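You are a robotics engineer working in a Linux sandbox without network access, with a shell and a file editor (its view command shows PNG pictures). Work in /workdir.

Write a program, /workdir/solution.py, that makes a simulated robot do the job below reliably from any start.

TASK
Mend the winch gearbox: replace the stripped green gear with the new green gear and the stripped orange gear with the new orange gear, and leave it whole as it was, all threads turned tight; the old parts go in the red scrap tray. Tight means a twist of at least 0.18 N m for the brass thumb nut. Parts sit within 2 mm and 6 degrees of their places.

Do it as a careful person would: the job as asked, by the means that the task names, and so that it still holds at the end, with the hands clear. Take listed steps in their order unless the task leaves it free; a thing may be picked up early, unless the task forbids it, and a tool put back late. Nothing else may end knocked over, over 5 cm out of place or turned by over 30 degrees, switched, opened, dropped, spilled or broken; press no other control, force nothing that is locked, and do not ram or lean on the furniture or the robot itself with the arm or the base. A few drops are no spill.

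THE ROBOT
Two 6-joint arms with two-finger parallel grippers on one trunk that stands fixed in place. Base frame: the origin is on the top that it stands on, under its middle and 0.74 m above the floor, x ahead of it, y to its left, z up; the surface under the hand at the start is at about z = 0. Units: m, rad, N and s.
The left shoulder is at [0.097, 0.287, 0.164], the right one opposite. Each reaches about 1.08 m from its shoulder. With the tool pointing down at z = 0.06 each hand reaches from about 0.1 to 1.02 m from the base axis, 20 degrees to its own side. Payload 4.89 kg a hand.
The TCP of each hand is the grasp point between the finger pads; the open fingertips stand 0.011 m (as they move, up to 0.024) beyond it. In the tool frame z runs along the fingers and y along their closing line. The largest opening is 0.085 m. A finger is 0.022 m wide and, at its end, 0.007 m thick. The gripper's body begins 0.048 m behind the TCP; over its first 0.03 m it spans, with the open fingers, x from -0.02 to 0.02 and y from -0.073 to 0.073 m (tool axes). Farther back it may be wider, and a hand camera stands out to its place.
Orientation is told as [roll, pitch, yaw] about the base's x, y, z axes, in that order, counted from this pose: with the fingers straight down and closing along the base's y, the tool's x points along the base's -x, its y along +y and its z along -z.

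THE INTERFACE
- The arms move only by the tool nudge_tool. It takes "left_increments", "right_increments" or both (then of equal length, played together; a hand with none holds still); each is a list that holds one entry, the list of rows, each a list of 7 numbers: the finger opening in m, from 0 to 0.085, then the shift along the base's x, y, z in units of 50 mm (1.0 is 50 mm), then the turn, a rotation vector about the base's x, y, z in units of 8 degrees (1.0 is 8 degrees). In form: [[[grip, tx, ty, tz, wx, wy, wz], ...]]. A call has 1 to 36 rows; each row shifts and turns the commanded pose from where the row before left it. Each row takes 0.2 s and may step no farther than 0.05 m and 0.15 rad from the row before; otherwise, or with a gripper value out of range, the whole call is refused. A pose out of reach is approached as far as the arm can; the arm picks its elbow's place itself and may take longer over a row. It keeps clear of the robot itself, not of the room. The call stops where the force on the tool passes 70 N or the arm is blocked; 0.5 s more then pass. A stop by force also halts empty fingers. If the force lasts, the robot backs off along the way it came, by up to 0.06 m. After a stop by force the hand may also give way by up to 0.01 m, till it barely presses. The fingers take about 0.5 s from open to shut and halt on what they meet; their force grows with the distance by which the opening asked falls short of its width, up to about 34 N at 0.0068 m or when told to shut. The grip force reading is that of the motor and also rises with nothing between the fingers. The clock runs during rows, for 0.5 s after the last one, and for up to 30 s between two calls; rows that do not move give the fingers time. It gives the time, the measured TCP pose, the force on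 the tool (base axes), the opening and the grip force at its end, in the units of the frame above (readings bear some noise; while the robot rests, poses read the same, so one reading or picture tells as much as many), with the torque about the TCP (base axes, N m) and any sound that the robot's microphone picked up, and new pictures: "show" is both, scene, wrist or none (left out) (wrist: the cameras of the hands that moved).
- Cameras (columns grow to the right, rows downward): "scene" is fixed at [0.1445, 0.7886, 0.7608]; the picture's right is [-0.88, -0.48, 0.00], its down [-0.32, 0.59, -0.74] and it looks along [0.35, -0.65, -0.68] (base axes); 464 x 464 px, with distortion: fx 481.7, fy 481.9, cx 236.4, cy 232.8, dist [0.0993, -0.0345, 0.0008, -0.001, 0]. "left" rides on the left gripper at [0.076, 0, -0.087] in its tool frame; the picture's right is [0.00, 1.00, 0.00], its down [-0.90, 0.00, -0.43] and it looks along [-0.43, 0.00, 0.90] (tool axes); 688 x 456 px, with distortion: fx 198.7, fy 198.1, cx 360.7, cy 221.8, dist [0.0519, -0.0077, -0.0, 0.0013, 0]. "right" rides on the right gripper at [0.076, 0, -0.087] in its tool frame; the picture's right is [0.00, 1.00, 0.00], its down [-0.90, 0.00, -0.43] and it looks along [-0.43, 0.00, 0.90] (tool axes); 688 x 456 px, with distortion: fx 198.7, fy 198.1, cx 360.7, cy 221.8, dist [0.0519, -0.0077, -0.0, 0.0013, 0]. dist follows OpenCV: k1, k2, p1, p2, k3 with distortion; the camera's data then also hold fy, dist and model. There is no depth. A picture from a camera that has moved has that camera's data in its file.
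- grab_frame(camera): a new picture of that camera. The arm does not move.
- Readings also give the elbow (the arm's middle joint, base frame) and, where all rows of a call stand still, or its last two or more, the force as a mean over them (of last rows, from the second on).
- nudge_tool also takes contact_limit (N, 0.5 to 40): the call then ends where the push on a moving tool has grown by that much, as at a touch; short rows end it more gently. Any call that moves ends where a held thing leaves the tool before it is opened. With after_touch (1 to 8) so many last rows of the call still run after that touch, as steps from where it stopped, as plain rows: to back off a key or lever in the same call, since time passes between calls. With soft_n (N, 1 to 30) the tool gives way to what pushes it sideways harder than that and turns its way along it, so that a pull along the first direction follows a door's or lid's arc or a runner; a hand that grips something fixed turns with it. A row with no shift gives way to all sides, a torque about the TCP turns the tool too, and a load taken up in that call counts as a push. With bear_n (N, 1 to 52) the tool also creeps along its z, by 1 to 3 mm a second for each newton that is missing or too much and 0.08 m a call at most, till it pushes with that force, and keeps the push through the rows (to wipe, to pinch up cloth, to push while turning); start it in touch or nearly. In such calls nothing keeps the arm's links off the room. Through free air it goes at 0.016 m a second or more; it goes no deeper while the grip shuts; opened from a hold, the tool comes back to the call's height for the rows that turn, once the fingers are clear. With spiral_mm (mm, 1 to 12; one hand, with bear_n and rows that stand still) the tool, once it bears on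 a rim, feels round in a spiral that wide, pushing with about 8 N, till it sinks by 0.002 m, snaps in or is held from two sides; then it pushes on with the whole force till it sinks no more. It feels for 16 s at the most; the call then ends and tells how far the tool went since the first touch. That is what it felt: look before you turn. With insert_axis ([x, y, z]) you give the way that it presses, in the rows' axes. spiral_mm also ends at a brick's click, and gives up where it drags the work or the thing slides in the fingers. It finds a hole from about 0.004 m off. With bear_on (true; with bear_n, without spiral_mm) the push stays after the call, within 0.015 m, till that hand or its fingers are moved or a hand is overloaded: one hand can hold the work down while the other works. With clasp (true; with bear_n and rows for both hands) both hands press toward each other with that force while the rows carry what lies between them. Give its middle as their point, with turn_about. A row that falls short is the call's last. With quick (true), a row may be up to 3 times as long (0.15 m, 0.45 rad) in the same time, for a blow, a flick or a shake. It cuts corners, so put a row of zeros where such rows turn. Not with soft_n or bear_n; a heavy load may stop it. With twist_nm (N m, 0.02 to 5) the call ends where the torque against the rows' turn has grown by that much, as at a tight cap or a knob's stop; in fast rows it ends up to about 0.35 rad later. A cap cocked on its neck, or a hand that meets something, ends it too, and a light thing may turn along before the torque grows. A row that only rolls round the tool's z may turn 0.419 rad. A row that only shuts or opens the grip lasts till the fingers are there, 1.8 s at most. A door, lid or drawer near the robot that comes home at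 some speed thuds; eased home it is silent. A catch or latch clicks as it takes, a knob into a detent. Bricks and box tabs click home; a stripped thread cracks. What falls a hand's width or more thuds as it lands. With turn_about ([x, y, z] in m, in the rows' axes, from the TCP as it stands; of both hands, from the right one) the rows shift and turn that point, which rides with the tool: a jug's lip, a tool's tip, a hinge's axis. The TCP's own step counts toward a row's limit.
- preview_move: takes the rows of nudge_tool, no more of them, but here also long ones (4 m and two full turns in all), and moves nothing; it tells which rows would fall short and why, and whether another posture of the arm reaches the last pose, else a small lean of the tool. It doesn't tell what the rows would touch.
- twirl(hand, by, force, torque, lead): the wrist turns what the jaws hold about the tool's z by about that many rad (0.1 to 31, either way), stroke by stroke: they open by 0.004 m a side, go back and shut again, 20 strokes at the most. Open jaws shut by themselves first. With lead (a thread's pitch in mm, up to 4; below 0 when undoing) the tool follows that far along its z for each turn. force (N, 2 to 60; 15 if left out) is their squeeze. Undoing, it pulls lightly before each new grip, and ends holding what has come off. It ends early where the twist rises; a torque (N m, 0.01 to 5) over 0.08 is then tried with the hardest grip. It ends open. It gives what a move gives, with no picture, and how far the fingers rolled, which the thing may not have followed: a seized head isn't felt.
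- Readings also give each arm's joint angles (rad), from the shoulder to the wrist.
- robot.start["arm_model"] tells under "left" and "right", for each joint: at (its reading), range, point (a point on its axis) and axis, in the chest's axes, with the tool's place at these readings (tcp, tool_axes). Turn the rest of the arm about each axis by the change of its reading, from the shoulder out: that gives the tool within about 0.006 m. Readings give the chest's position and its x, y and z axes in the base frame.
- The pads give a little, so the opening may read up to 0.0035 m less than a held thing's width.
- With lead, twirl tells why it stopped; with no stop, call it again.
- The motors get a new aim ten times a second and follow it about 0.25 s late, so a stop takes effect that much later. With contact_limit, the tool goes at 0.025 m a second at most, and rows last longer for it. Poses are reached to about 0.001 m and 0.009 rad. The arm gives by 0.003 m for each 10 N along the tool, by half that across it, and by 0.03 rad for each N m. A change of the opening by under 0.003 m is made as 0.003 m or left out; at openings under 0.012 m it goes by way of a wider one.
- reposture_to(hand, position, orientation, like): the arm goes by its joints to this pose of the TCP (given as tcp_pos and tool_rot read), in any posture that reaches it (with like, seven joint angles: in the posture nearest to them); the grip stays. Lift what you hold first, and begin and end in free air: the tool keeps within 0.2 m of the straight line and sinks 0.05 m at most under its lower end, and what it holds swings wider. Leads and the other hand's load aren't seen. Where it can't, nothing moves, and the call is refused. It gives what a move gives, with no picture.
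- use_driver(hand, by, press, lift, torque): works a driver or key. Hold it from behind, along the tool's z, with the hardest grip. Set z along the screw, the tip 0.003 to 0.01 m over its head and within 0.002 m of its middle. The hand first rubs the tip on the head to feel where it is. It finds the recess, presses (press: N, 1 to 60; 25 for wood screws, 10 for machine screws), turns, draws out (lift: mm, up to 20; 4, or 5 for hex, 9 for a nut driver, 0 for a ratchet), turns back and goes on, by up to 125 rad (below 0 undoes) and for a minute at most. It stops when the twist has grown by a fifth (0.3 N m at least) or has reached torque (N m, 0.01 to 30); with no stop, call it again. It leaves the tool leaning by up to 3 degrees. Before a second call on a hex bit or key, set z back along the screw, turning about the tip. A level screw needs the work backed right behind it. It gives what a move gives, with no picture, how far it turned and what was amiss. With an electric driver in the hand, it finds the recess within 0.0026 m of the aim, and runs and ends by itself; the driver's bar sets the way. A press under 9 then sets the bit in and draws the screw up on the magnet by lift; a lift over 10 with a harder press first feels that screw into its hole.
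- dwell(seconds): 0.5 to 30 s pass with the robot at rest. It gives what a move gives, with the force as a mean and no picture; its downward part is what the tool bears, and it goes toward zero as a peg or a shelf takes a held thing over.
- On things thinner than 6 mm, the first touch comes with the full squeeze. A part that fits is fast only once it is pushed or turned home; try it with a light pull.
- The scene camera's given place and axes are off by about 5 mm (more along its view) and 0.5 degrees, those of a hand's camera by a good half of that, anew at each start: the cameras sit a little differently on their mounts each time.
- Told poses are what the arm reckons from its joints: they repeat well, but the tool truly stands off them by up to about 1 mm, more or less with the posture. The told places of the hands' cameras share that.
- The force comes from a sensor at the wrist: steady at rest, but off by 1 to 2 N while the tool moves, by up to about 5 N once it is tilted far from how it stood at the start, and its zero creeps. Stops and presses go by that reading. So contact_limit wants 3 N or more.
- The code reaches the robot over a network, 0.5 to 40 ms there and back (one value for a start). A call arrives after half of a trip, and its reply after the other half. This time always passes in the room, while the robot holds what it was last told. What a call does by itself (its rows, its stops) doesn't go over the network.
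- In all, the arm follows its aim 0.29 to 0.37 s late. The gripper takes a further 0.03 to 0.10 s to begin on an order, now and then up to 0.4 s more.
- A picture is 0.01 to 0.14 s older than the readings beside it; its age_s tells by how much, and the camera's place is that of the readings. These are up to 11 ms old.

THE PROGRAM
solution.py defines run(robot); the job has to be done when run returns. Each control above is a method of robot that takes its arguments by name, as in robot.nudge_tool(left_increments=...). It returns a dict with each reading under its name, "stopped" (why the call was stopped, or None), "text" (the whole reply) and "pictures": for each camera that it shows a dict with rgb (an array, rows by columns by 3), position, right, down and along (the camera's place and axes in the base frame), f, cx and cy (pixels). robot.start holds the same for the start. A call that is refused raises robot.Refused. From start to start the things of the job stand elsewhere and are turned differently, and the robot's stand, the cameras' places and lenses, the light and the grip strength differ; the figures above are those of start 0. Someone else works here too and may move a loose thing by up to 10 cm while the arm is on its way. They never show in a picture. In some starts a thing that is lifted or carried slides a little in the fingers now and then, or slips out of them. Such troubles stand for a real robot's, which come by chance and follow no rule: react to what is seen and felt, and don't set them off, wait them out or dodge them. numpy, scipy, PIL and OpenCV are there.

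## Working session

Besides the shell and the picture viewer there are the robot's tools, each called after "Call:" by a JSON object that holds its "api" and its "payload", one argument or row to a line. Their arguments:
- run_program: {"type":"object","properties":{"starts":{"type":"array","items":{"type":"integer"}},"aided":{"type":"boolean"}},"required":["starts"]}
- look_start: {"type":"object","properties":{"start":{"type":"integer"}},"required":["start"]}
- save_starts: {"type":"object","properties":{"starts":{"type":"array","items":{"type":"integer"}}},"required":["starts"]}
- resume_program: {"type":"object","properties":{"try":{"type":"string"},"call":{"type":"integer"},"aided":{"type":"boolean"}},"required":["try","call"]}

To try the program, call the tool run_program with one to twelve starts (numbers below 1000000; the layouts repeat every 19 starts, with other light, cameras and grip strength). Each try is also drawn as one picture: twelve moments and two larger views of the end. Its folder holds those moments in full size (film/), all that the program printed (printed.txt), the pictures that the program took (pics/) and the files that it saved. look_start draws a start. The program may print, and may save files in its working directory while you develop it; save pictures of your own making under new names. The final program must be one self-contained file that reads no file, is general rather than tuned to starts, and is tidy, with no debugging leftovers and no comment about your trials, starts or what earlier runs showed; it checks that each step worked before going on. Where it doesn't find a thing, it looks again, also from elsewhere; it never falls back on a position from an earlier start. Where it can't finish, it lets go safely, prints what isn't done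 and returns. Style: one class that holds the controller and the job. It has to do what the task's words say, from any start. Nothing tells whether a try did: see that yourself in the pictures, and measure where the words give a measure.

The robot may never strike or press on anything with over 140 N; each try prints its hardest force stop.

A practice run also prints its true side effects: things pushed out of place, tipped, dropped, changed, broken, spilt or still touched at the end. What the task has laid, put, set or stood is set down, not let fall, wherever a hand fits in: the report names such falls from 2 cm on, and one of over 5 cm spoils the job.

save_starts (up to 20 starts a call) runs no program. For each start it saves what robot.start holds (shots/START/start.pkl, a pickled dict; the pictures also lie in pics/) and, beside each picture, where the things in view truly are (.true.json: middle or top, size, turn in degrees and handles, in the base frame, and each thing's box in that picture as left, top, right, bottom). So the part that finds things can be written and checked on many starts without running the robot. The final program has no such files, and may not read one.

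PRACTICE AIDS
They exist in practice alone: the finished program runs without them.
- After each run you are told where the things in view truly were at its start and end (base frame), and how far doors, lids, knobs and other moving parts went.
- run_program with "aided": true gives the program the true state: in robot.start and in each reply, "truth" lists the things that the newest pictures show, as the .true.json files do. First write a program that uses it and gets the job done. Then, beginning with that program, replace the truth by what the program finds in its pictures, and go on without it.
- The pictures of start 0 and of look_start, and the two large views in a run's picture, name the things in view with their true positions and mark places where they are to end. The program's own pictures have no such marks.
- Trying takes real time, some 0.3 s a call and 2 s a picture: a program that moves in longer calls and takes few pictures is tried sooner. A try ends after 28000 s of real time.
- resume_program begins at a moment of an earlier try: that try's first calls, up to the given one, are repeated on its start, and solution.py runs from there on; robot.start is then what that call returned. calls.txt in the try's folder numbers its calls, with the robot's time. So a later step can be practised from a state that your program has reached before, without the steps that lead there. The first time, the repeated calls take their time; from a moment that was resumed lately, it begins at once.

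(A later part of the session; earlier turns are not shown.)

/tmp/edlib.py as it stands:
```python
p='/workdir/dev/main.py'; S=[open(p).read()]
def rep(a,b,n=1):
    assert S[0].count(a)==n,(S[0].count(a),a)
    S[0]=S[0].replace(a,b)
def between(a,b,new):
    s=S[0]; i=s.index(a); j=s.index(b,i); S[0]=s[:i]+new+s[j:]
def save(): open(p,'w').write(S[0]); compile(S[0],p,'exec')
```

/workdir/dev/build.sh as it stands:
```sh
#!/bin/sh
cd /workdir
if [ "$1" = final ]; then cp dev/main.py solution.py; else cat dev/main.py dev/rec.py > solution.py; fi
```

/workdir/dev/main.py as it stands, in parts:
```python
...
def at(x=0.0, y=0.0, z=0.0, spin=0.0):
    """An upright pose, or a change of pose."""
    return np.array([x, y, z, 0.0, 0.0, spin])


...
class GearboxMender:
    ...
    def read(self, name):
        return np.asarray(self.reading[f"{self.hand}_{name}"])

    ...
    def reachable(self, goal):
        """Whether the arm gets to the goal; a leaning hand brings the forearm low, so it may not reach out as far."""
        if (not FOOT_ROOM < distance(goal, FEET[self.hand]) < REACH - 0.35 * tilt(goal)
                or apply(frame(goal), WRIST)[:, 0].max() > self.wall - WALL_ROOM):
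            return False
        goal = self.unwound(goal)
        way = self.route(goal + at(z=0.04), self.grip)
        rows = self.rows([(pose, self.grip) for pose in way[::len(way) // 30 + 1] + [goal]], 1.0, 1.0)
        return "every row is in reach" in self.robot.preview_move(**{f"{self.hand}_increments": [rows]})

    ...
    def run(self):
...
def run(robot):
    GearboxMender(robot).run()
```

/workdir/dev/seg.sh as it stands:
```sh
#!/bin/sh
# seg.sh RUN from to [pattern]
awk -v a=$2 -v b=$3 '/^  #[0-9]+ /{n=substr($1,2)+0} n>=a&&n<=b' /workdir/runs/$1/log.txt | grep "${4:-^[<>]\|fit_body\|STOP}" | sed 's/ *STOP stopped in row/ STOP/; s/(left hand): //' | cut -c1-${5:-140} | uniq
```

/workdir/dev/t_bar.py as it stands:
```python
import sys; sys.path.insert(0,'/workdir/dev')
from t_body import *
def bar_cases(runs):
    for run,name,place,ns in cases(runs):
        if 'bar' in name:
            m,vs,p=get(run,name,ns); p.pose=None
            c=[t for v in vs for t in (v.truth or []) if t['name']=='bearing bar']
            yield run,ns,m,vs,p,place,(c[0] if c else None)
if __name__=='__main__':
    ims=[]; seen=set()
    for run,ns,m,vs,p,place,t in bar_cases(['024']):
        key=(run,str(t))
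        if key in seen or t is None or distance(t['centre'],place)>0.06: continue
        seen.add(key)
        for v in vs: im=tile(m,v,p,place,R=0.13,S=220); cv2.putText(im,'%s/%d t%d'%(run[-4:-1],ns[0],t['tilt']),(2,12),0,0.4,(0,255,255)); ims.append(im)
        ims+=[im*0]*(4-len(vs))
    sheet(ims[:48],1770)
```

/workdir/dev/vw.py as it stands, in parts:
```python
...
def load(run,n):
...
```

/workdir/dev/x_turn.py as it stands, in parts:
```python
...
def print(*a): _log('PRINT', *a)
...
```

```bash
cd /workdir; grep -n "slipped" runs/033_start183/log.txt | head -2; awk '/slipped/{f=1} f' runs/033_start183/log.txt | grep "^[<>]\|fit_body\|STOP\|T brass" | sed 's/ *STOP stopped in row/ STOP/' | cut -c1-150 | uniq | head -90; grep -B14 -m1 "slipped" runs/033_start183/log.txt | cut -c1-170
```

```text
132:<! set_down InterruptedError('the first nut slipped out of the fingers')
133:<! lay_aside InterruptedError('the first nut slipped out of the fingers')
<! set_down InterruptedError('the first nut slipped out of the fingers')
<! lay_aside InterruptedError('the first nut slipped out of the fingers')
> locate the first nut (call 90)
> measure_on_pin the first nut (call 91)
      T brass thumb nut [0.22, 0.123, 0.013] -39.0 90 [0.0, 0.025]
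      T brass thumb nut [0.33, -0.155, 0.078] -90.0 0 [0.071, 0.086]
< measure_on_pin False None
> search the first nut (call 94)
> examine the first nut [220.0 123.4 0.0 | 0.0 0.0 0.0] (call 97)
      fit_body 0.86 [224.0 117.0 11.9 | -75.8 -48.6 -19.9] tilt 90 cpu 0.5
< examine True [224.0 117.0 11.9 | -75.8 -48.6 -19.9]
> take_awkwardly the first nut (call 113)
  #120 t=219.1 l n7 contac=5 [215.5 129.8 36.2 | -0.4 -14.3 -57.3] F [0.8, 0.6, 2.5] Mz -0.05 op 0.0443 0.6 STOP 7 (left hand): the force on the tool 
<! take_awkwardly InterruptedError('the fingers met something on their way down to the first nut')
> locate the first nut (call 121)
> measure_on_pin the first nut (call 122)
< measure_on_pin False None
> search the first nut (call 125)
> examine the first nut [220.7 124.4 0.0 | 0.0 0.0 0.0] (call 128)
      fit_body 0.73 [223.3 116.6 12.0 | -80.7 -39.9 19.2] tilt 90 cpu 0.6
< examine True [223.3 116.6 12.0 | -80.7 -39.9 19.2]
> take_awkwardly the first nut (call 144)
  #151 t=257.9 l n7 contac=5 [219.3 125.8 38.2 | 0.1 0.2 116.5] F [-0.2, 0.2, 0.9] Mz -0.03 op 0.044 0.0 STOP 7 (left hand): the force on the tool cha
<! take_awkwardly InterruptedError('the fingers met something on their way down to the first nut')
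> locate the first nut (call 152)
> measure_on_pin the first nut (call 153)
< measure_on_pin False None
> search the first nut (call 156)
> examine the first nut [220.4 123.7 0.0 | 0.0 0.0 0.0] (call 159)
      fit_body 0.82 [224.3 117.2 11.9 | -74.8 -50.1 -33.3] tilt 90 cpu 0.6
< examine True [224.3 117.2 11.9 | -74.8 -50.1 -33.3]
> take_awkwardly the first nut (call 175)
> close_on the first nut [218.8 125.5 29.6 | 0.0 0.0 33.8] (call 183)
> turn_up the first nut (call 185)
> set_down the first nut [300.1 250.0 13.1 | -0.0 0.0 -89.9] (call 186)
  #188 t=316.1 l n14 contac=4 [310.7 251.1 29.4 | 0.1 -0.1 -89.7] F [0.4, -0.5, 0.7] Mz -0.01 op 0.0151 42.4 STOP 13 (left hand): the force on the too
> let_go (call 188)
> examine the first nut [300.8 251.0 13.1 | -0.0 0.0 -89.7] (call 191)
      T brass thumb nut [0.311, 0.251, 0.013] -179.0 90 [0.0, 0.025]
      fit_body 0.97 [303.6 251.5 11.8 | 5.4 89.8 33.8] tilt 90 cpu 0.6
< examine True [303.6 251.5 11.8 | 5.4 89.8 33.8]
> take_awkwardly the first nut (call 203)
<! take_awkwardly InterruptedError('the fingers met something on their way down to the first nut')
> locate the first nut (call 210)
> measure_on_pin the first nut (call 211)
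< measure_on_pin False None
> search the first nut (call 214)
> examine the first nut [313.0 251.9 0.0 | 0.0 0.0 0.0] (call 217)
      fit_body 0.73 [317.6 249.3 19.7 | -47.9 -141.6 19.6] tilt 150 cpu 0.6
< examine True [317.6 249.3 19.7 | -47.9 -141.6 19.6]
> take_awkwardly the first nut (call 233)
> close_on the first nut [312.9 250.9 28.8 | 0.0 0.0 -18.7] (call 243)
> turn_up the first nut (call 245)
> set_down the first nut [320.0 264.4 14.5 | -95.5 -0.2 -89.9] (call 246)
  #248 t=410.9 l n14 contac=4 [320.9 260.0 22.8 | 0.0 53.8 -90.0] F [-0.2, 1.6, 0.3] Mz 0.0 op 0.0267 42.7 STOP 13 (left hand): the force on the tool 
> let_go (call 248)
> examine the first nut [320.9 264.4 14.5 | -95.5 -0.2 -51.8] (call 251)
      T brass thumb nut [0.323, 0.267, 0.008] -91.0 180 [0.0, 0.015]
      T brass thumb nut [0.33, -0.155, 0.078] -90.0 0 [0.071, 0.086]
      fit_body 1.00 [322.6 266.6 14.8 | -35.8 176.4 -37.0] tilt 180 cpu 0.7
< examine True [322.6 266.6 14.8 | -35.8 176.4 -37.0]
> take_awkwardly the first nut (call 267)
> close_on the first nut [335.4 273.0 24.3 | -24.1 48.3 26.5] (call 272)
> turn_up the first nut (call 274)
> set_down the first nut [340.0 261.2 13.2 | 90.0 0.1 -89.9] (call 275)
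  #277 t=459.4 l n14 contac=4 [340.5 270.2 27.5 | 0.0 -35.7 -89.9] F [2.0, 0.3, 1.2] Mz -0.17 op 0.0251 42.0 STOP 13 (left hand): the force on the too
> let_go (call 277)
> examine the first nut [340.5 261.5 13.2 | 90.0 0.1 -123.4] (call 280)
      T brass thumb nut [0.337, 0.255, 0.013] 180.0 90 [-0.005, 0.031]
      fit_body 0.98 [337.2 261.8 12.1 | 90.0 -2.5 -2.0] tilt 90 cpu 0.6
< examine True [337.2 261.8 12.1 | 90.0 -2.5 -2.0]
> take_awkwardly the first nut (call 296)
> close_on the first nut [336.6 241.5 27.1 | 36.0 -1.0 88.4] (call 301)
> turn_up the first nut (call 303)
> set_down the first nut [340.0 275.4 3.4 | 0.0 0.0 -89.9] (call 304)
  #306 t=504.9 l n14 contac=4 [338.9 258.6 22.8 | -0.3 54.0 -90.0] F [0.7, 1.1, -0.2] Mz 0.1 op 0.0259 42.5 STOP 13 (left hand): the force on the tool
> let_go (call 306)
> examine the first nut [338.8 274.0 3.4 | 0.0 0.0 179.8] (call 309)
      T brass thumb nut [0.339, 0.273, 0.008] 40.0 0 [0.0, 0.015]
      T brass thumb nut [0.33, -0.155, 0.078] -90.0 0 [0.071, 0.086]
      fit_body 0.99 [339.1 272.6 -0.6 | 0.0 -0.0 -0.0] tilt 0 cpu 0.5
< examine True [338.8 272.5 0.0 | 0.0 0.0 0.0]
> pick_up the first nut (call 325)
> confirm the first nut (call 327)
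< confirm  [339.0 272.8 0.0 | 0.0 0.0 0.0]
> close_on the first nut [339.0 272.8 26.5 | -0.0 0.0 -89.9] (call 331)
> lay_aside the first nut (call 333)
> inspect the first nut (call 333)
      T brass thumb nut [0.339, 0.273, 0.028] 40.0 1 [0.02, 0.035]
< inspect  [0.0 0.2 -26.3 | 0.0 0.0 89.9]
> close_on the first nut [329.4 24.2 103.5 | -0.0 0.0 -89.9] (call 84)
  #85 t=171.7 l n1  [329.2 24.3 104.7 | 0.0 0.0 -89.9] F [0.0, 0.2, 0.2] Mz -0.02 op 0.0257 42.9  
  #86 t=173.2 l n4 contac=10 [328.9 24.7 115.7 | 0.0 0.0 -89.9] F [0.0, 0.1, -0.9] Mz -0.03 op 0.0257 42.3  
> lay_aside the first nut (call 86)
> inspect the first nut (call 86)
  #87 t=174.1 l n1  [328.9 24.6 115.8 | 0.0 0.0 -89.9] F [0.2, 0.1, -0.8] Mz -0.03 op 0.0257 42.5  
      T brass thumb nut [0.329, 0.025, 0.095] 98.0 0 [0.088, 0.103]
    VIEW 8
      scan n26 0.99 [0.0 0.0 -28.7 | 0.0 0.0 0.0] cpu 0.0
      fit n52 0.90 [-0.4 0.2 -28.2 | 0.0 0.0 0.0]
      fit n52 0.90 [-0.2 0.2 -28.3 | 0.0 -0.5 0.0]
< inspect  [-0.4 0.2 -28.2 | 0.0 0.0 0.0]
> set_down the first nut [320.0 100.0 0.0 | -0.0 0.0 -89.9] (call 89)
  #90 t=176.1 l n8  [321.4 87.2 91.5 | 0.0 0.0 -89.9] F [-0.1, 0.1, 0.1] Mz -0.01 op 0.0 31.2 STOP stopped in row 6 (left hand): the held thing left the tool; the command
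<! set_down InterruptedError('the first nut slipped out of the fingers')
```

```bash
cd /workdir; cp /tmp/all.txt /tmp/all_new.txt; cp dev/main.py /tmp/main_new.py; cp dev/main_v4.py dev/main.py; OMP_NUM_THREADS=1 python3 dev/t_bar2.py round 031 | tail -1; cp /tmp/main_new.py dev/main.py; diff /tmp/all.txt /tmp/all_new.txt | wc -l; grep '!!' /tmp/all_new.txt | cut -c1-170
```

```text
126 of 141
0
!! 031163/33 n4 first nut ['0.79 t153'] ['0.49'] [391.  57.  12.] t153 | ('near', [394.0, 58.0, 10.0], 37)
!! 031163/101 n4 second nut ['0.97 t12'] ['0.17'] [ 297. -117.   12.] t12 | ('near', [297.0, -116.0, 18.0], 180)
!! 031163/105 n4 second nut ['0.94 t180'] ['0.27'] [ 490. -262.    7.] t180 | None
!! 031164/44 n4 first nut ['0.50 t164'] ['0.15'] [ 333. -131.   81.] t164 | ('near', [330.0, -155.0, 78.0], 0)
!! 031164/55 n4 first nut ['0.34 t165'] [] NO | ('near', [330.0, -155.0, 78.0], 0)
!! 031164/60 n4 first nut ['0.70 t166'] ['0.21'] [ 333. -130.   82.] t166 | ('near', [331.0, -129.0, 78.0], 0)
!! 031164/141 n4 first nut ['0.82 t157'] ['0.40'] [ 346. -230.   12.] t157 | ('near', [343.0, -229.0, 10.0], 37)
!! 031165/60 n4 second nut ['0.76 t46'] ['0.49'] [208. -30.  10.] t46 | ('near', [207.0, -29.0, 9.0], 21)
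!! 031167/44 n4 second nut ['0.78 t140'] ['0.16'] [ 243. -114.   20.] t140 | ('near', [243.0, -113.0, 18.0], 0)
!! 031167/59 n4 second nut ['0.80 t27'] ['0.30'] [222.   4.  12.] t27 | ('near', [221.0, 5.0, 18.0], 180)
!! 031168/40 n4 first nut ['0.81 t156'] ['0.37'] [386. 248.  12.] t156 | ('near', [384.0, 250.0, 10.0], 39)
!! 031168/52 n4 first nut ['0.82 t158'] ['0.33'] [370. 346.  12.] t158 | ('near', [369.0, 344.0, 10.0], 39)
!! 031168/78 n4 second nut ['0.77 t155'] ['0.38'] [ 317. -181.   12.] t155 | ('near', [318.0, -183.0, 10.0], 37)
!! 031168/82 n4 second nut ['0.84 t0'] ['0.69', '0.85'] [369. 345.   7.] t1 | ('near', [363.0, 378.0, 8.0], 180)
!! 031168/166 n4 blue gear ['0.89 t179'] ['0.38'] [369. 440.   8.] t179 | None
```

```bash
cd /workdir; dev/seg.sh 033_start183 203 211 '.' 200
```

```text
  #204 preview NO left hand would fall short: row 27 (row 27: joint 6 at its end (1 is at the shoulder); short by 0.01 m and 0.017 rad; another posture of the arm reaches the last pose)
  #206 t=343.9 l n36  [328.8 236.5 106.8 | -10.5 0.3 -92.3] F [0.3, -0.7, -0.1] Mz -0.05 op 0.0451 0.1  
  #207 t=347.8 l n15  [319.8 248.2 109.7 | -0.8 -14.4 177.4] F [0.0, -0.1, -0.2] Mz -0.03 op 0.0451 0.0  
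  #208 t=348.7 l n2 contac=8 [319.8 248.3 109.7 | -0.8 -14.4 177.4] F [0.2, -0.6, -0.3] Mz -0.05 op 0.0451 0.0  {'left hand out of reach, approached as far as the arm can': 'row 1 (row 1: joint 6 at i
  #209 t=353.8 l n27 contac=5 [317.5 248.1 46.9 | -0.8 -14.4 177.4] F [-0.2, -0.5, 0.4] Mz -0.04 op 0.0451 0.0  {'left hand out of reach, approached as far as the arm can': 'row 22 (row 22: joint 6 at
  #210 t=354.7 l n1  [317.3 248.2 77.2 | -0.8 -14.3 177.4] F [-0.3, -0.7, 0.3] Mz -0.06 op 0.0451 0.1  
<! take_awkwardly InterruptedError('the fingers met something on their way down to the first nut')
> locate the first nut (call 210)
  #211 t=355.8 l n2  [316.9 248.2 127.0 | -0.8 -14.4 177.4] F [0.5, -0.3, -0.4] Mz -0.05 op 0.0451 0.2  
> measure_on_pin the first nut (call 211)
```

```bash
cd /workdir; cat > /tmp/e4.py <<'E'
from edlib import *
rep('''        rows = self.rows([(pose, self.grip) for pose in way[::len(way) // 30 + 1] + [goal]], 1.0, 1.0)
''','''        way = way[::len(way) // 30 + 1] + [goal + at(spin=spare) for spare in (-0.06, 0.06)]
        rows = self.rows([(pose, self.grip) for pose in way], 1.0, 1.0)
''')
save()
E
cd /tmp && python3 e4.py; cd /workdir; cp dev/main.py dev/main_v5.py; dev/build.sh final; python3 -c "import ast;ast.parse(open('solution.py').read())"; grep -c "open(" solution.py; wc -l solution.py
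```

```text
0
1222 solution.py
```

Call:
{"api": "run_program", "payload": {
  "starts": [200,201,202,203,204,205,206,207,208,209,210,211]
}}

```text
start 200: the program ran to its end; ended at 866 s after 492 calls; force stops 0; side effects: none; picture: runs/034_start200/film.png
truly, at the start (base frame, m): bearing bar middle [0.28, -0.115, 0.076], turned -90.0 degrees; green gear middle [0.135, -0.065, 0.017], turned 67.0 degrees; orange gear middle [0.377, -0.145, 0.013], turned 45.0 degrees; blue gear middle [0.28, -0.164, 0.057], turned -90.0 degrees; brass thumb nut middle [0.28, -0.026, 0.078], turned -90.0 degrees; brass thumb nut middle [0.28, -0.205, 0.078], turned -90.0 degrees; stripped green gear middle [0.282, -0.092, 0.048], turned -90.0 degrees; stripped orange gear middle [0.282, -0.128, 0.053], turned -90.0 degrees; red scrap tray inside top [0.26, -0.4, 0.004], turned -90.0 degrees; gearbox leaflet middle [0.561, -0.133, 0.133], turned -91.0 degrees; red scrap tray middle [0.26, -0.4, 0.015], turned -90.0 degrees; maze wall middle [0.432, -0.791, 0.018], turned -90.0 degrees; maze wall middle [0.386, -0.791, 0.018], turned -90.0 degrees; maze wall middle [0.34, -0.791, 0.018], turned -90.0 degrees; maze wall middle [0.294, -0.791, 0.018], turned -90.0 degrees; maze post middle [0.195, -0.724, 0.018], turned -90.0 degrees
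truly, at the end (base frame, m): bearing bar middle [0.28, -0.116, 0.076], turned -90.0 degrees; green gear middle [0.28, -0.091, 0.048], turned 136.0 degrees; orange gear middle [0.28, -0.128, 0.053], turned 51.0 degrees; blue gear middle [0.28, -0.164, 0.057], turned -87.0 degrees; brass thumb nut middle [0.28, -0.026, 0.078], turned 119.0 degrees; brass thumb nut middle [0.28, -0.205, 0.078], turned 114.0 degrees; stripped green gear middle [0.285, -0.4, 0.021], turned -90.0 degrees; stripped orange gear middle [0.241, -0.356, 0.017], turned -90.0 degrees; red scrap tray inside top [0.26, -0.4, 0.004], turned -90.0 degrees; gearbox leaflet middle [0.561, -0.133, 0.133], turned -91.0 degrees
Tightened the first nut to 0.30 N m.
Tightened the second nut to 0.31 N m.
The gearbox is mended.

start 201: the program ran to its end; ended at 864 s after 485 calls; force stops 0; side effects: none; picture: runs/034_start201/film.png
truly, at the start (base frame, m): bearing bar middle [0.33, -0.016, 0.076], turned -90.0 degrees; green gear middle [0.115, 0.046, 0.017], turned 164.0 degrees; orange gear middle [0.383, 0.286, 0.013], turned 3.0 degrees; blue gear middle [0.33, -0.065, 0.057], turned -90.0 degrees; brass thumb nut middle [0.33, 0.074, 0.078], turned -90.0 degrees; brass thumb nut middle [0.33, -0.105, 0.078], turned -90.0 degrees; stripped green gear middle [0.332, 0.008, 0.048], turned -90.0 degrees; stripped orange gear middle [0.332, -0.028, 0.053], turned -90.0 degrees; red scrap tray inside top [0.31, -0.3, 0.004], turned -90.0 degrees; gearbox leaflet middle [0.575, 0.085, 0.133], turned -85.0 degrees; red scrap tray middle [0.31, -0.3, 0.015], turned -90.0 degrees
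truly, at the end (base frame, m): bearing bar middle [0.33, -0.016, 0.076], turned -90.0 degrees; green gear middle [0.33, 0.008, 0.048], turned -102.0 degrees; orange gear middle [0.33, -0.028, 0.053], turned 4.0 degrees; blue gear middle [0.33, -0.065, 0.057], turned -90.0 degrees; brass thumb nut middle [0.33, 0.074, 0.078], turned 126.0 degrees; brass thumb nut middle [0.33, -0.105, 0.078], turned 127.0 degrees; stripped green gear middle [0.335, -0.307, 0.021], turned -90.0 degrees; stripped orange gear middle [0.29, -0.256, 0.017], turned -90.0 degrees; red scrap tray inside top [0.31, -0.3, 0.004], turned -90.0 degrees; gearbox leaflet middle [0.575, 0.085, 0.133], turned -85.0 degrees
Tightened the first nut to 0.29 N m.
Tightened the second nut to 0.28 N m.
The gearbox is mended.

start 202: the program ran to its end; ended at 882 s after 488 calls; force stops 0; side effects: none; picture: runs/034_start202/film.png
truly, at the start (base frame, m): bearing bar middle [0.33, -0.066, 0.076], turned -90.0 degrees; green gear middle [0.395, 0.108, 0.017], turned -56.0 degrees; orange gear middle [0.197, 0.096, 0.013], turned 167.0 degrees; blue gear middle [0.33, -0.115, 0.057], turned -90.0 degrees; brass thumb nut middle [0.33, 0.024, 0.078], turned -90.0 degrees; brass thumb nut middle [0.33, -0.155, 0.078], turned -90.0 degrees; stripped green gear middle [0.332, -0.042, 0.048], turned -90.0 degrees; stripped orange gear middle [0.332, -0.078, 0.053], turned -90.0 degrees; red scrap tray inside top [0.31, -0.35, 0.004], turned -90.0 degrees; gearbox leaflet middle [0.579, 0.043, 0.133], turned -91.0 degrees
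truly, at the end (base frame, m): bearing bar middle [0.33, -0.066, 0.076], turned -90.0 degrees; green gear middle [0.33, -0.042, 0.048], turned -42.0 degrees; orange gear middle [0.33, -0.078, 0.053], turned 171.0 degrees; blue gear middle [0.33, -0.114, 0.057], turned -88.0 degrees; brass thumb nut middle [0.33, 0.024, 0.078], turned 124.0 degrees; brass thumb nut middle [0.33, -0.155, 0.078], turned 129.0 degrees; stripped green gear middle [0.335, -0.358, 0.021], turned -90.0 degrees; stripped orange gear middle [0.291, -0.306, 0.017], turned -90.0 degrees; red scrap tray inside top [0.31, -0.35, 0.004], turned -90.0 degrees; gearbox leaflet middle [0.579, 0.043, 0.133], turned -91.0 degrees
Tightened the first nut to 0.27 N m.
Tightened the second nut to 0.25 N m.
The gearbox is mended.

start 203: the program ran to its end; ended at 973 s after 535 calls; force stops 0; side effects: none; picture: runs/034_start203/film.png
truly, at the start (base frame, m): bearing bar middle [0.28, 0.034, 0.076], turned -90.0 degrees; green gear middle [0.381, 0.21, 0.017], turned 120.0 degrees; orange gear middle [0.14, 0.27, 0.013], turned 115.0 degrees; blue gear middle [0.28, -0.015, 0.057], turned -90.0 degrees; brass thumb nut middle [0.28, 0.124, 0.078], turned -90.0 degrees; brass thumb nut middle [0.28, -0.055, 0.078], turned -90.0 degrees; stripped green gear middle [0.282, 0.058, 0.048], turned -90.0 degrees; stripped orange gear middle [0.282, 0.022, 0.053], turned -90.0 degrees; red scrap tray inside top [0.26, -0.25, 0.004], turned -90.0 degrees; gearbox leaflet middle [0.55, -0.03, 0.133], turned -92.0 degrees; red scrap tray middle [0.26, -0.25, 0.015], turned -90.0 degrees
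truly, at the end (base frame, m): bearing bar middle [0.28, 0.034, 0.076], turned -90.0 degrees; green gear middle [0.28, 0.058, 0.048], turned 122.0 degrees; orange gear middle [0.28, 0.021, 0.053], turned -92.0 degrees; blue gear middle [0.28, -0.014, 0.057], turned -90.0 degrees; brass thumb nut middle [0.28, 0.124, 0.078], turned 121.0 degrees; brass thumb nut middle [0.28, -0.055, 0.078], turned 126.0 degrees; stripped green gear middle [0.285, -0.25, 0.021], turned -90.0 degrees; stripped orange gear middle [0.241, -0.207, 0.017], turned -90.0 degrees; red scrap tray inside top [0.26, -0.25, 0.004], turned -90.0 degrees; gearbox leaflet middle [0.55, -0.03, 0.133], turned -92.0 degrees
Trying again: the blue gear slipped out of the fingers.
Tightened the first nut to 0.26 N m.
Tightened the second nut to 0.25 N m.
The gearbox is mended.

start 204: the program ran to its end; ended at 887 s after 494 calls; force stops 0; side effects: none; picture: runs/034_start204/film.png
truly, at the start (base frame, m): bearing bar middle [0.28, -0.065, 0.076], turned -90.0 degrees; green gear middle [0.342, 0.121, 0.017], turned 162.0 degrees; orange gear middle [0.384, 0.007, 0.013], turned 55.0 degrees; blue gear middle [0.28, -0.114, 0.057], turned -90.0 degrees; brass thumb nut middle [0.28, 0.024, 0.078], turned -90.0 degrees; brass thumb nut middle [0.28, -0.155, 0.078], turned -90.0 degrees; stripped green gear middle [0.282, -0.042, 0.048], turned -90.0 degrees; stripped orange gear middle [0.282, -0.078, 0.053], turned -90.0 degrees; red scrap tray inside top [0.26, -0.35, 0.004], turned -90.0 degrees; gearbox leaflet middle [0.555, -0.062, 0.133], turned -93.0 degrees; red scrap tray middle [0.26, -0.35, 0.015], turned -90.0 degrees
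truly, at the end (base frame, m): bearing bar middle [0.281, -0.066, 0.076], turned -90.0 degrees; green gear middle [0.28, -0.042, 0.048], turned 164.0 degrees; orange gear middle [0.28, -0.078, 0.053], turned 52.0 degrees; blue gear middle [0.28, -0.115, 0.057], turned -89.0 degrees; brass thumb nut middle [0.28, 0.024, 0.078], turned 123.0 degrees; brass thumb nut middle [0.28, -0.155, 0.078], turned 122.0 degrees; stripped green gear middle [0.286, -0.349, 0.021], turned -90.0 degrees; stripped orange gear middle [0.241, -0.306, 0.017], turned -90.0 degrees; red scrap tray inside top [0.26, -0.35, 0.004], turned -90.0 degrees; gearbox leaflet middle [0.555, -0.062, 0.133], turned -93.0 degrees
Tightened the first nut to 0.27 N m.
Tightened the second nut to 0.25 N m.
The gearbox is mended.

start 205: the program ran to its end; ended at 873 s after 485 calls; force stops 0; side effects: none; picture: runs/034_start205/film.png
truly, at the start (base frame, m): bearing bar middle [0.28, -0.016, 0.076], turned -90.0 degrees; green gear middle [0.141, 0.131, 0.017], turned 125.0 degrees; orange gear middle [0.384, -0.047, 0.013], turned -76.0 degrees; blue gear middle [0.28, -0.065, 0.057], turned -90.0 degrees; brass thumb nut middle [0.28, 0.074, 0.078], turned -90.0 degrees; brass thumb nut middle [0.28, -0.105, 0.078], turned -90.0 degrees; stripped green gear middle [0.282, 0.008, 0.048], turned -90.0 degrees; stripped orange gear middle [0.282, -0.028, 0.053], turned -90.0 degrees; red scrap tray inside top [0.26, -0.3, 0.004], turned -90.0 degrees; gearbox leaflet middle [0.557, 0.066, 0.133], turned -90.0 degrees; maze wall middle [0.432, -0.691, 0.018], turned -90.0 degrees; red scrap tray middle [0.26, -0.3, 0.015], turned -90.0 degrees; maze wall middle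 [0.386, -0.691, 0.018], turned -90.0 degrees; maze wall middle [0.34, -0.691, 0.018], turned -90.0 degrees
truly, at the end (base frame, m): bearing bar middle [0.28, -0.016, 0.076], turned -90.0 degrees; green gear middle [0.28, 0.008, 0.048], turned 138.0 degrees; orange gear middle [0.28, -0.028, 0.053], turned -87.0 degrees; blue gear middle [0.28, -0.065, 0.057], turned -90.0 degrees; brass thumb nut middle [0.28, 0.074, 0.078], turned 121.0 degrees; brass thumb nut middle [0.28, -0.105, 0.078], turned 127.0 degrees; stripped green gear middle [0.285, -0.308, 0.021], turned -90.0 degrees; stripped orange gear middle [0.24, -0.256, 0.017], turned -90.0 degrees; red scrap tray inside top [0.26, -0.3, 0.004], turned -90.0 degrees; gearbox leaflet middle [0.557, 0.066, 0.133], turned -90.0 degrees
Tightened the first nut to 0.31 N m.
Tightened the second nut to 0.26 N m.
The gearbox is mended.

start 206: the program ran to its end; ended at 961 s after 537 calls; force stops 0; side effects: none; picture: runs/034_start206/film.png
truly, at the start (base frame, m): bearing bar middle [0.33, -0.016, 0.076], turned -90.0 degrees; green gear middle [0.307, 0.2, 0.017], turned -72.0 degrees; orange gear middle [0.22, 0.21, 0.013], turned -24.0 degrees; blue gear middle [0.33, -0.065, 0.057], turned -90.0 degrees; brass thumb nut middle [0.33, 0.074, 0.078], turned -90.0 degrees; brass thumb nut middle [0.33, -0.105, 0.078], turned -90.0 degrees; stripped green gear middle [0.332, 0.008, 0.048], turned -90.0 degrees; stripped orange gear middle [0.332, -0.028, 0.053], turned -90.0 degrees; red scrap tray inside top [0.31, -0.3, 0.004], turned -90.0 degrees; gearbox leaflet middle [0.559, -0.039, 0.133], turned -86.0 degrees; red scrap tray middle [0.31, -0.3, 0.015],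 turned -90.0 degrees
truly, at the end (base frame, m): bearing bar middle [0.33, -0.016, 0.076], turned -90.0 degrees; green gear middle [0.33, 0.009, 0.048], turned -74.0 degrees; orange gear middle [0.33, -0.028, 0.053], turned -26.0 degrees; blue gear middle [0.33, -0.065, 0.057], turned -90.0 degrees; brass thumb nut middle [0.33, 0.074, 0.078], turned 121.0 degrees; brass thumb nut middle [0.33, -0.105, 0.078], turned 127.0 degrees; stripped green gear middle [0.335, -0.309, 0.021], turned -90.0 degrees; stripped orange gear middle [0.291, -0.256, 0.017], turned -90.0 degrees; red scrap tray inside top [0.31, -0.3, 0.004], turned -90.0 degrees; gearbox leaflet middle [0.559, -0.039, 0.133], turned -86.0 degrees
Tightened the first nut to 0.26 N m.
Tightened the second nut to 0.27 N m.
The gearbox is mended.

start 207: the program ran to its end; ended at 992 s after 551 calls; force stops 0; side effects: none; picture: runs/034_start207/film.png
truly, at the start (base frame, m): bearing bar middle [0.28, -0.016, 0.076], turned -90.0 degrees; green gear middle [0.142, -0.008, 0.017], turned 83.0 degrees; orange gear middle [0.123, 0.204, 0.013], turned 55.0 degrees; blue gear middle [0.28, -0.065, 0.057], turned -90.0 degrees; brass thumb nut middle [0.28, 0.074, 0.078], turned -90.0 degrees; brass thumb nut middle [0.28, -0.105, 0.078], turned -90.0 degrees; stripped green gear middle [0.282, 0.008, 0.048], turned -90.0 degrees; stripped orange gear middle [0.282, -0.028, 0.053], turned -90.0 degrees; red scrap tray inside top [0.26, -0.3, 0.004], turned -90.0 degrees; gearbox leaflet middle [0.549, -0.068, 0.133], turned -88.0 degrees; red scrap tray middle [0.26, -0.3, 0.015], turned -90.0 degrees
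truly, at the end (base frame, m): bearing bar middle [0.28, -0.016, 0.076], turned -90.0 degrees; green gear middle [0.28, 0.008, 0.048], turned 138.0 degrees; orange gear middle [0.28, -0.028, 0.053], turned 49.0 degrees; blue gear middle [0.28, -0.065, 0.057], turned -85.0 degrees; brass thumb nut middle [0.28, 0.074, 0.078], turned 116.0 degrees; brass thumb nut middle [0.28, -0.105, 0.078], turned 120.0 degrees; stripped green gear middle [0.285, -0.309, 0.021], turned -90.0 degrees; stripped orange gear middle [0.24, -0.256, 0.017], turned -90.0 degrees; red scrap tray inside top [0.26, -0.3, 0.004], turned -90.0 degrees; gearbox leaflet middle [0.549, -0.068, 0.133], turned -88.0 degrees
Tightened the first nut to 0.29 N m.
Tightened the second nut to 0.35 N m.
The gearbox is mended.

start 208: the program ran to its end; ended at 899 s after 484 calls; force stops 0; side effects: none; picture: runs/034_start208/film.png
truly, at the start (base frame, m): bearing bar middle [0.33, 0.084, 0.076], turned -90.0 degrees; green gear middle [0.205, 0.039, 0.017], turned -40.0 degrees; orange gear middle [0.4, 0.167, 0.013], turned -173.0 degrees; blue gear middle [0.33, 0.035, 0.057], turned -90.0 degrees; brass thumb nut middle [0.33, 0.174, 0.078], turned -90.0 degrees; brass thumb nut middle [0.33, -0.005, 0.078], turned -90.0 degrees; stripped green gear middle [0.332, 0.108, 0.048], turned -90.0 degrees; stripped orange gear middle [0.332, 0.072, 0.053], turned -90.0 degrees; red scrap tray inside top [0.31, -0.2, 0.004], turned -90.0 degrees; gearbox leaflet middle [0.58, -0.006, 0.133], turned -79.0 degrees; red scrap tray middle [0.31, -0.2, 0.015], turned -90.0 degrees
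truly, at the end (base frame, m): bearing bar middle [0.33, 0.084, 0.076], turned -90.0 degrees; green gear middle [0.33, 0.108, 0.048], turned -43.0 degrees; orange gear middle [0.33, 0.072, 0.053], turned 113.0 degrees; blue gear middle [0.33, 0.035, 0.057], turned -90.0 degrees; brass thumb nut middle [0.33, 0.174, 0.078], turned 111.0 degrees; brass thumb nut middle [0.33, -0.005, 0.078], turned 119.0 degrees; stripped green gear middle [0.335, -0.2, 0.021], turned -90.0 degrees; stripped orange gear middle [0.291, -0.156, 0.017], turned -90.0 degrees; red scrap tray inside top [0.31, -0.2, 0.004], turned -90.0 degrees; gearbox leaflet middle [0.58, -0.006, 0.133], turned -79.0 degrees
Tightened the first nut to 0.31 N m.
Tightened the second nut to 0.26 N m.
The gearbox is mended.

start 209: the program ran to its end; ended at 947 s after 529 calls; force stops 0; side effects: none; picture: runs/034_start209/film.png
truly, at the start (base frame, m): bearing bar middle [0.33, 0.084, 0.076], turned -90.0 degrees; green gear middle [0.217, 0.138, 0.017], turned -49.0 degrees; orange gear middle [0.426, 0.102, 0.013], turned 177.0 degrees; blue gear middle [0.33, 0.035, 0.057], turned -90.0 degrees; brass thumb nut middle [0.33, 0.174, 0.078], turned -90.0 degrees; brass thumb nut middle [0.33, -0.005, 0.078], turned -90.0 degrees; stripped green gear middle [0.332, 0.108, 0.048], turned -90.0 degrees; stripped orange gear middle [0.332, 0.072, 0.053], turned -90.0 degrees; red scrap tray inside top [0.31, -0.2, 0.004], turned -90.0 degrees; gearbox leaflet middle [0.611, 0.098, 0.133], turned -94.0 degrees; red scrap tray middle [0.31, -0.2, 0.015], turned -90.0 degrees
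truly, at the end (base frame, m): bearing bar middle [0.33, 0.084, 0.076], turned -90.0 degrees; green gear middle [0.33, 0.109, 0.048], turned -45.0 degrees; orange gear middle [0.33, 0.072, 0.053], turned -174.0 degrees; blue gear middle [0.33, 0.035, 0.057], turned -91.0 degrees; brass thumb nut middle [0.33, 0.174, 0.078], turned 117.0 degrees; brass thumb nut middle [0.33, -0.005, 0.078], turned 114.0 degrees; stripped green gear middle [0.335, -0.2, 0.021], turned -90.0 degrees; stripped orange gear middle [0.291, -0.156, 0.017], turned -90.0 degrees; red scrap tray inside top [0.31, -0.2, 0.004], turned -90.0 degrees; gearbox leaflet middle [0.611, 0.098, 0.133], turned -94.0 degrees
Tightened the first nut to 0.28 N m.
Trying again: the fingers did not get hold of the second nut.
Tightened the second nut to 0.29 N m.
The gearbox is mended.

start 210: the program ran to its end; ended at 955 s after 531 calls; force stops 0; side effects: none; picture: runs/034_start210/film.png
truly, at the start (base frame, m): bearing bar middle [0.33, 0.034, 0.076], turned -90.0 degrees; green gear middle [0.46, 0.278, 0.017], turned -10.0 degrees; orange gear middle [0.298, 0.226, 0.013], turned -39.0 degrees; blue gear middle [0.33, -0.015, 0.057], turned -90.0 degrees; brass thumb nut middle [0.33, 0.124, 0.078], turned -90.0 degrees; brass thumb nut middle [0.33, -0.055, 0.078], turned -90.0 degrees; stripped green gear middle [0.332, 0.058, 0.048], turned -90.0 degrees; stripped orange gear middle [0.332, 0.022, 0.053], turned -90.0 degrees; red scrap tray inside top [0.31, -0.25, 0.004], turned -90.0 degrees; gearbox leaflet middle [0.575, -0.082, 0.133], turned -105.0 degrees; red scrap tray middle [0.31, -0.25, 0.015], turned -90.0 degrees
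truly, at the end (base frame, m): bearing bar middle [0.33, 0.034, 0.076], turned -90.0 degrees; green gear middle [0.33, 0.058, 0.048], turned -1.0 degrees; orange gear middle [0.33, 0.022, 0.053], turned -43.0 degrees; blue gear middle [0.33, -0.014, 0.057], turned -86.0 degrees; brass thumb nut middle [0.33, 0.124, 0.078], turned 124.0 degrees; brass thumb nut middle [0.33, -0.055, 0.078], turned 127.0 degrees; stripped green gear middle [0.335, -0.25, 0.021], turned -90.0 degrees; stripped orange gear middle [0.291, -0.207, 0.017], turned -90.0 degrees; red scrap tray inside top [0.31, -0.25, 0.004], turned -90.0 degrees; gearbox leaflet middle [0.575, -0.082, 0.133], turned -105.0 degrees
Trying again: the bearing bar does not stand where it was expected.
Tightened the first nut to 0.30 N m.
Tightened the second nut to 0.25 N m.
The gearbox is mended.

start 211: the program ran to its end; ended at 895 s after 516 calls; force stops 0; side effects: none; picture: runs/034_start211/film.png
truly, at the start (base frame, m): bearing bar middle [0.28, -0.066, 0.076], turned -90.0 degrees; orange gear middle [0.309, 0.168, 0.013], turned -45.0 degrees; blue gear middle [0.28, -0.115, 0.057], turned -90.0 degrees; brass thumb nut middle [0.28, 0.024, 0.078], turned -90.0 degrees; brass thumb nut middle [0.28, -0.155, 0.078], turned -90.0 degrees; stripped green gear middle [0.282, -0.042, 0.048], turned -90.0 degrees; stripped orange gear middle [0.282, -0.078, 0.053], turned -90.0 degrees; red scrap tray inside top [0.26, -0.35, 0.004], turned -90.0 degrees; gearbox leaflet middle [0.542, -0.155, 0.133], turned -99.0 degrees; red scrap tray middle [0.26, -0.35, 0.015], turned -90.0 degrees
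truly, at the end (base frame, m): bearing bar middle [0.28, -0.066, 0.076], turned -90.0 degrees; green gear middle [0.28, -0.041, 0.048], turned -106.0 degrees; orange gear middle [0.28, -0.078, 0.053], turned -35.0 degrees; blue gear middle [0.28, -0.115, 0.057], turned -90.0 degrees; brass thumb nut middle [0.28, 0.024, 0.078], turned 126.0 degrees; brass thumb nut middle [0.28, -0.155, 0.078], turned 127.0 degrees; stripped green gear middle [0.285, -0.349, 0.021], turned -90.0 degrees; stripped orange gear middle [0.241, -0.307, 0.017], turned -90.0 degrees; red scrap tray inside top [0.26, -0.35, 0.004], turned -90.0 degrees; gearbox leaflet middle [0.542, -0.155, 0.133], turned -99.0 degrees
Trying again: the bearing bar does not stand where it was expected.
Tightened the first nut to 0.29 N m.
Tightened the second nut to 0.28 N m.
The gearbox is mended.
```

```bash
cd /workdir; ls runs/034_start209 | head; ls runs/034_start209/pics | wc -l; grep -n "" runs/034_start209/calls.txt | sed -n '395,440p' | cut -c1-200; ls runs/034_start209/pics | grep png | tail -22 | tr '\n' ' '
```

```text
calls.txt
film
film.png
pics
printed.txt
solution.py
110
395:395 716.8 s nudge_tool
396:396 717.7 s nudge_tool
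397:397 719.5 s nudge_tool
398:398 721.3 s nudge_tool
399:399 722.2 s nudge_tool
400:400 723.1 s nudge_tool
401:401 724.0 s nudge_tool
402:402 726.0 s nudge_tool
403:403 726.9 s nudge_tool
404:404 728.8 s nudge_tool
405:405 729.7 s nudge_tool
406:406 729.7 s grab_frame
407:407 729.9 s preview_move
408:408 733.2 s nudge_tool
409:409 734.1 s nudge_tool
410:410 734.1 s grab_frame
411:411 735.8 s nudge_tool
412:412 737.9 s nudge_tool
413:413 739.2 s nudge_tool
414:414 740.3 s nudge_tool
415:415 741.2 s nudge_tool
416:416 742.2 s nudge_tool
417:417 744.1 s nudge_tool
418:418 745.0 s nudge_tool
419:419 745.1 s grab_frame
420:420 749.0 s nudge_tool
421:421 749.9 s nudge_tool
422:422 749.9 s grab_frame
423:423 750.0 s preview_move
424:424 755.1 s nudge_tool
425:425 756.0 s nudge_tool
426:426 756.0 s grab_frame
427:427 756.1 s preview_move
428:428 760.0 s nudge_tool
429:429 760.9 s nudge_tool
430:430 760.9 s grab_frame
431:431 761.0 s preview_move
432:432 764.9 s nudge_tool
433:433 765.8 s nudge_tool
434:434 765.8 s grab_frame
435:435 765.9 s preview_move
436:436 765.9 s preview_move
437:437 766.0 s preview_move
438:438 766.1 s preview_move
439:439 766.2 s preview_move
440:440 766.2 s preview_move
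326_left.png 334_left.png 341_left.png 345_left.png 353_left.png 360_left.png 364_left.png 371_left.png 435_left.png 454_left.png 458_left.png 468_left.png 471_left.png 475_left.png 479_left.png 483_left.png 495_left.png 503_left.png 567_left.png 576_left.png 579_left.png 582_left.png 
```

View /workdir/runs/034_start209/film.png

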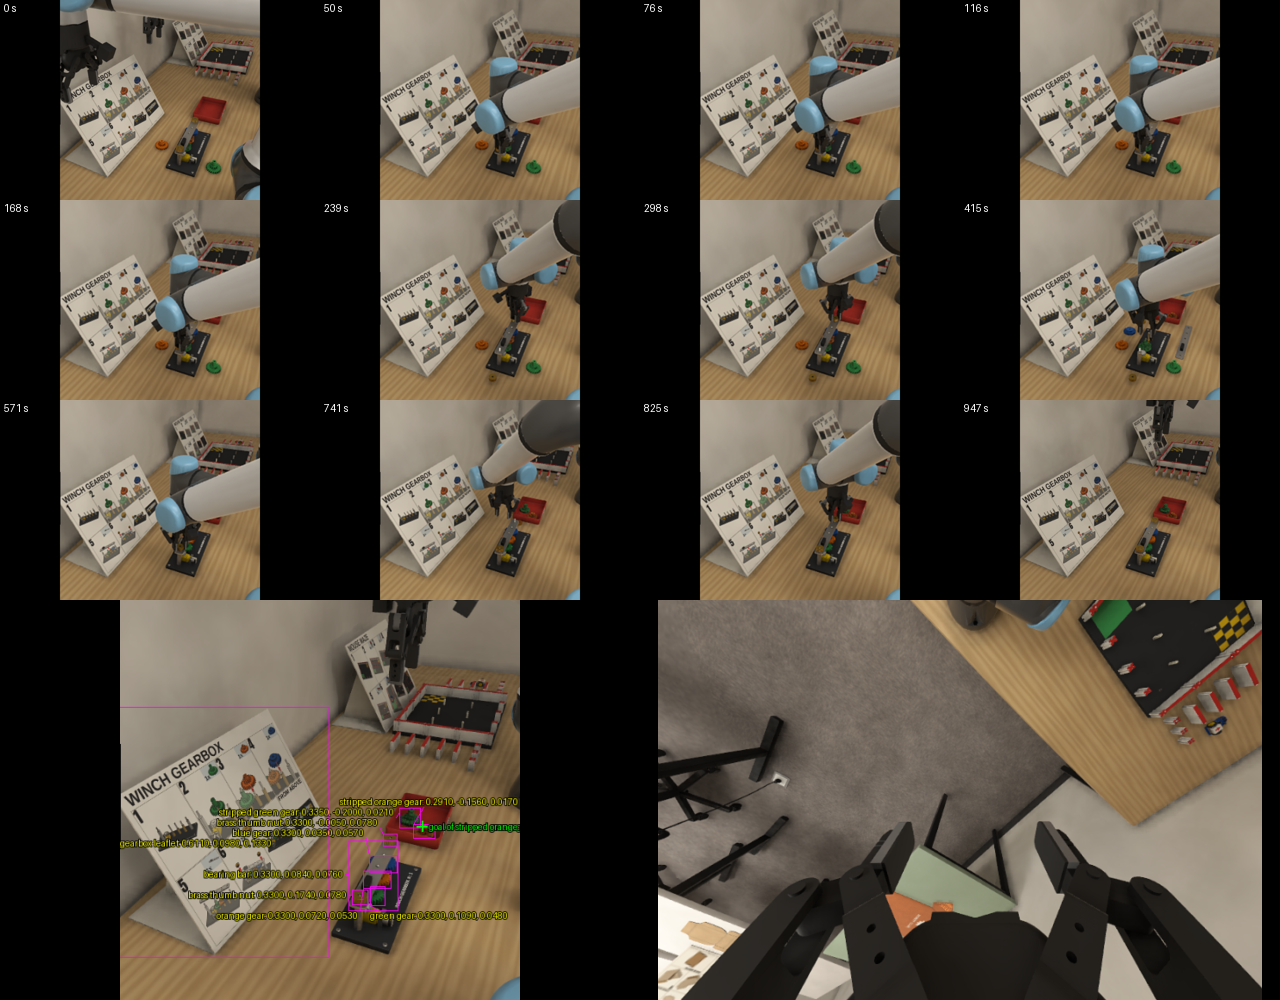

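```bash
cd /workdir; python3 - <<'E'
import cv2,glob,numpy as np,json
def row(run,names):
    ims=[]
    for n in names:
        im=cv2.resize(cv2.imread(f'runs/{run}/pics/{n}_left.png'),(400,265),interpolation=cv2.INTER_AREA); cv2.putText(im,f'{run[-3:]}/{n}',(4,16),0,0.55,(0,255,255),2); ims.append(im)
    return np.hstack(ims)
for r in ('034_start210','034_start211'):
    print(r,[(f[-12:-9],np.round(json.load(open(f[:-3]+'json'))['position'],2).tolist()) for f in sorted(glob.glob(f'runs/{r}/pics/*_left.png'))][9:40])
cv2.imwrite('/tmp/m.png',row('034_start209',['458','468','471','475']))
E
```

```text
034_start210 [('118', [0.37, 0.26, 0.15]), ('122', [0.33, 0.02, 0.22]), ('195', [0.33, 0.02, 0.2]), ('203', [0.4, -0.04, 0.16]), ('206', [0.33, 0.01, 0.22]), ('212', [0.33, 0.0, 0.21]), ('220', [0.43, 0.01, 0.16]), ('223', [0.33, 0.06, 0.21]), ('230', [0.33, 0.06, 0.2]), ('237', [0.21, 0.06, 0.16]), ('240', [0.33, 0.1, 0.21]), ('249', [0.29, -0.12, 0.18]), ('257', [0.25, -0.0, 0.51]), ('260', [0.33, 0.13, 0.2]), ('269', [0.33, -0.17, 0.18]), ('276', [0.25, -0.0, 0.51]), ('280', [0.46, 0.35, 0.17]), ('288', [0.33, 0.13, 0.21]), ('297', [0.33, 0.13, 0.2]), ('301', [0.3, 0.3, 0.17]), ('309', [0.33, 0.1, 0.21]), ('318', [0.33, 0.1, 0.21]), ('323', [0.21, 0.06, 0.16]), ('330', [0.33, 0.06, 0.2]), ('344', [0.33, 0.06, 0.21]), ('348', [0.43, 0.01, 0.16]), ('352', [0.33, 0.0, 0.24]), ('355', [0.26, -0.0, 0.51]), ('359', [0.62, 0.26, 0.31]), ('364', [0.33, 0.23, 0.24]), ('368', [0.33, -0.03, 0.24])]
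034_start211 [('120', [0.28, 0.16, 0.16]), ('124', [0.28, -0.08, 0.22]), ('197', [0.28, -0.08, 0.2]), ('204', [0.35, -0.15, 0.15]), ('208', [0.28, -0.1, 0.22]), ('214', [0.28, -0.1, 0.21]), ('221', [0.38, -0.09, 0.16]), ('225', [0.28, -0.04, 0.21]), ('231', [0.28, -0.04, 0.2]), ('238', [0.16, -0.03, 0.16]), ('242', [0.28, -0.0, 0.21]), ('250', [0.24, -0.22, 0.18]), ('258', [0.25, -0.0, 0.51]), ('261', [0.28, 0.03, 0.2]), ('270', [0.28, -0.27, 0.18]), ('277', [0.25, -0.0, 0.51]), ('281', [0.15, 0.17, 0.18]), ('289', [0.28, 0.03, 0.21]), ('298', [0.28, 0.03, 0.2]), ('303', [0.31, 0.24, 0.17]), ('310', [0.28, -0.0, 0.21]), ('326', [0.28, -0.0, 0.21]), ('330', [0.16, -0.03, 0.16]), ('337', [0.28, -0.04, 0.2]), ('344', [0.28, -0.04, 0.21]), ('349', [0.38, -0.09, 0.16]), ('353', [0.28, -0.1, 0.24]), ('356', [0.25, -0.0, 0.51]), ('360', [0.59, 0.09, 0.39]), ('364', [0.26, 0.01, 0.24]), ('368', [0.26, -0.24, 0.24])]
```

View /tmp/m.png

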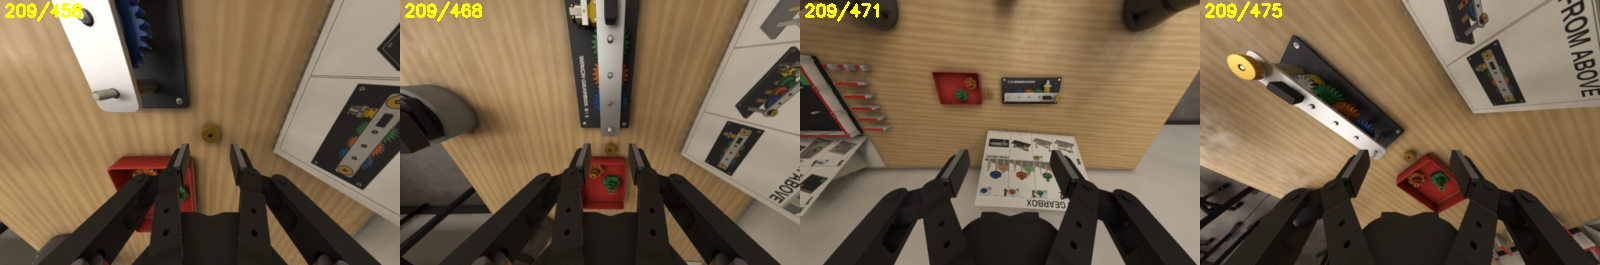

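```bash
cd /workdir; python3 - <<'E'
import cv2,numpy as np
def row(items):
    ims=[]
    for run,n in items:
        im=cv2.resize(cv2.imread(f'runs/034_start{run}/pics/{n}_left.png'),(400,265),interpolation=cv2.INTER_AREA); cv2.putText(im,f'{run}/{n}',(4,16),0,0.55,(0,255,255),2); ims.append(im)
    return np.hstack(ims)
cv2.imwrite('/tmp/m.png',row([(210,220),(210,348),(211,221),(211,349)]))
E
```

```text
(no output)
```

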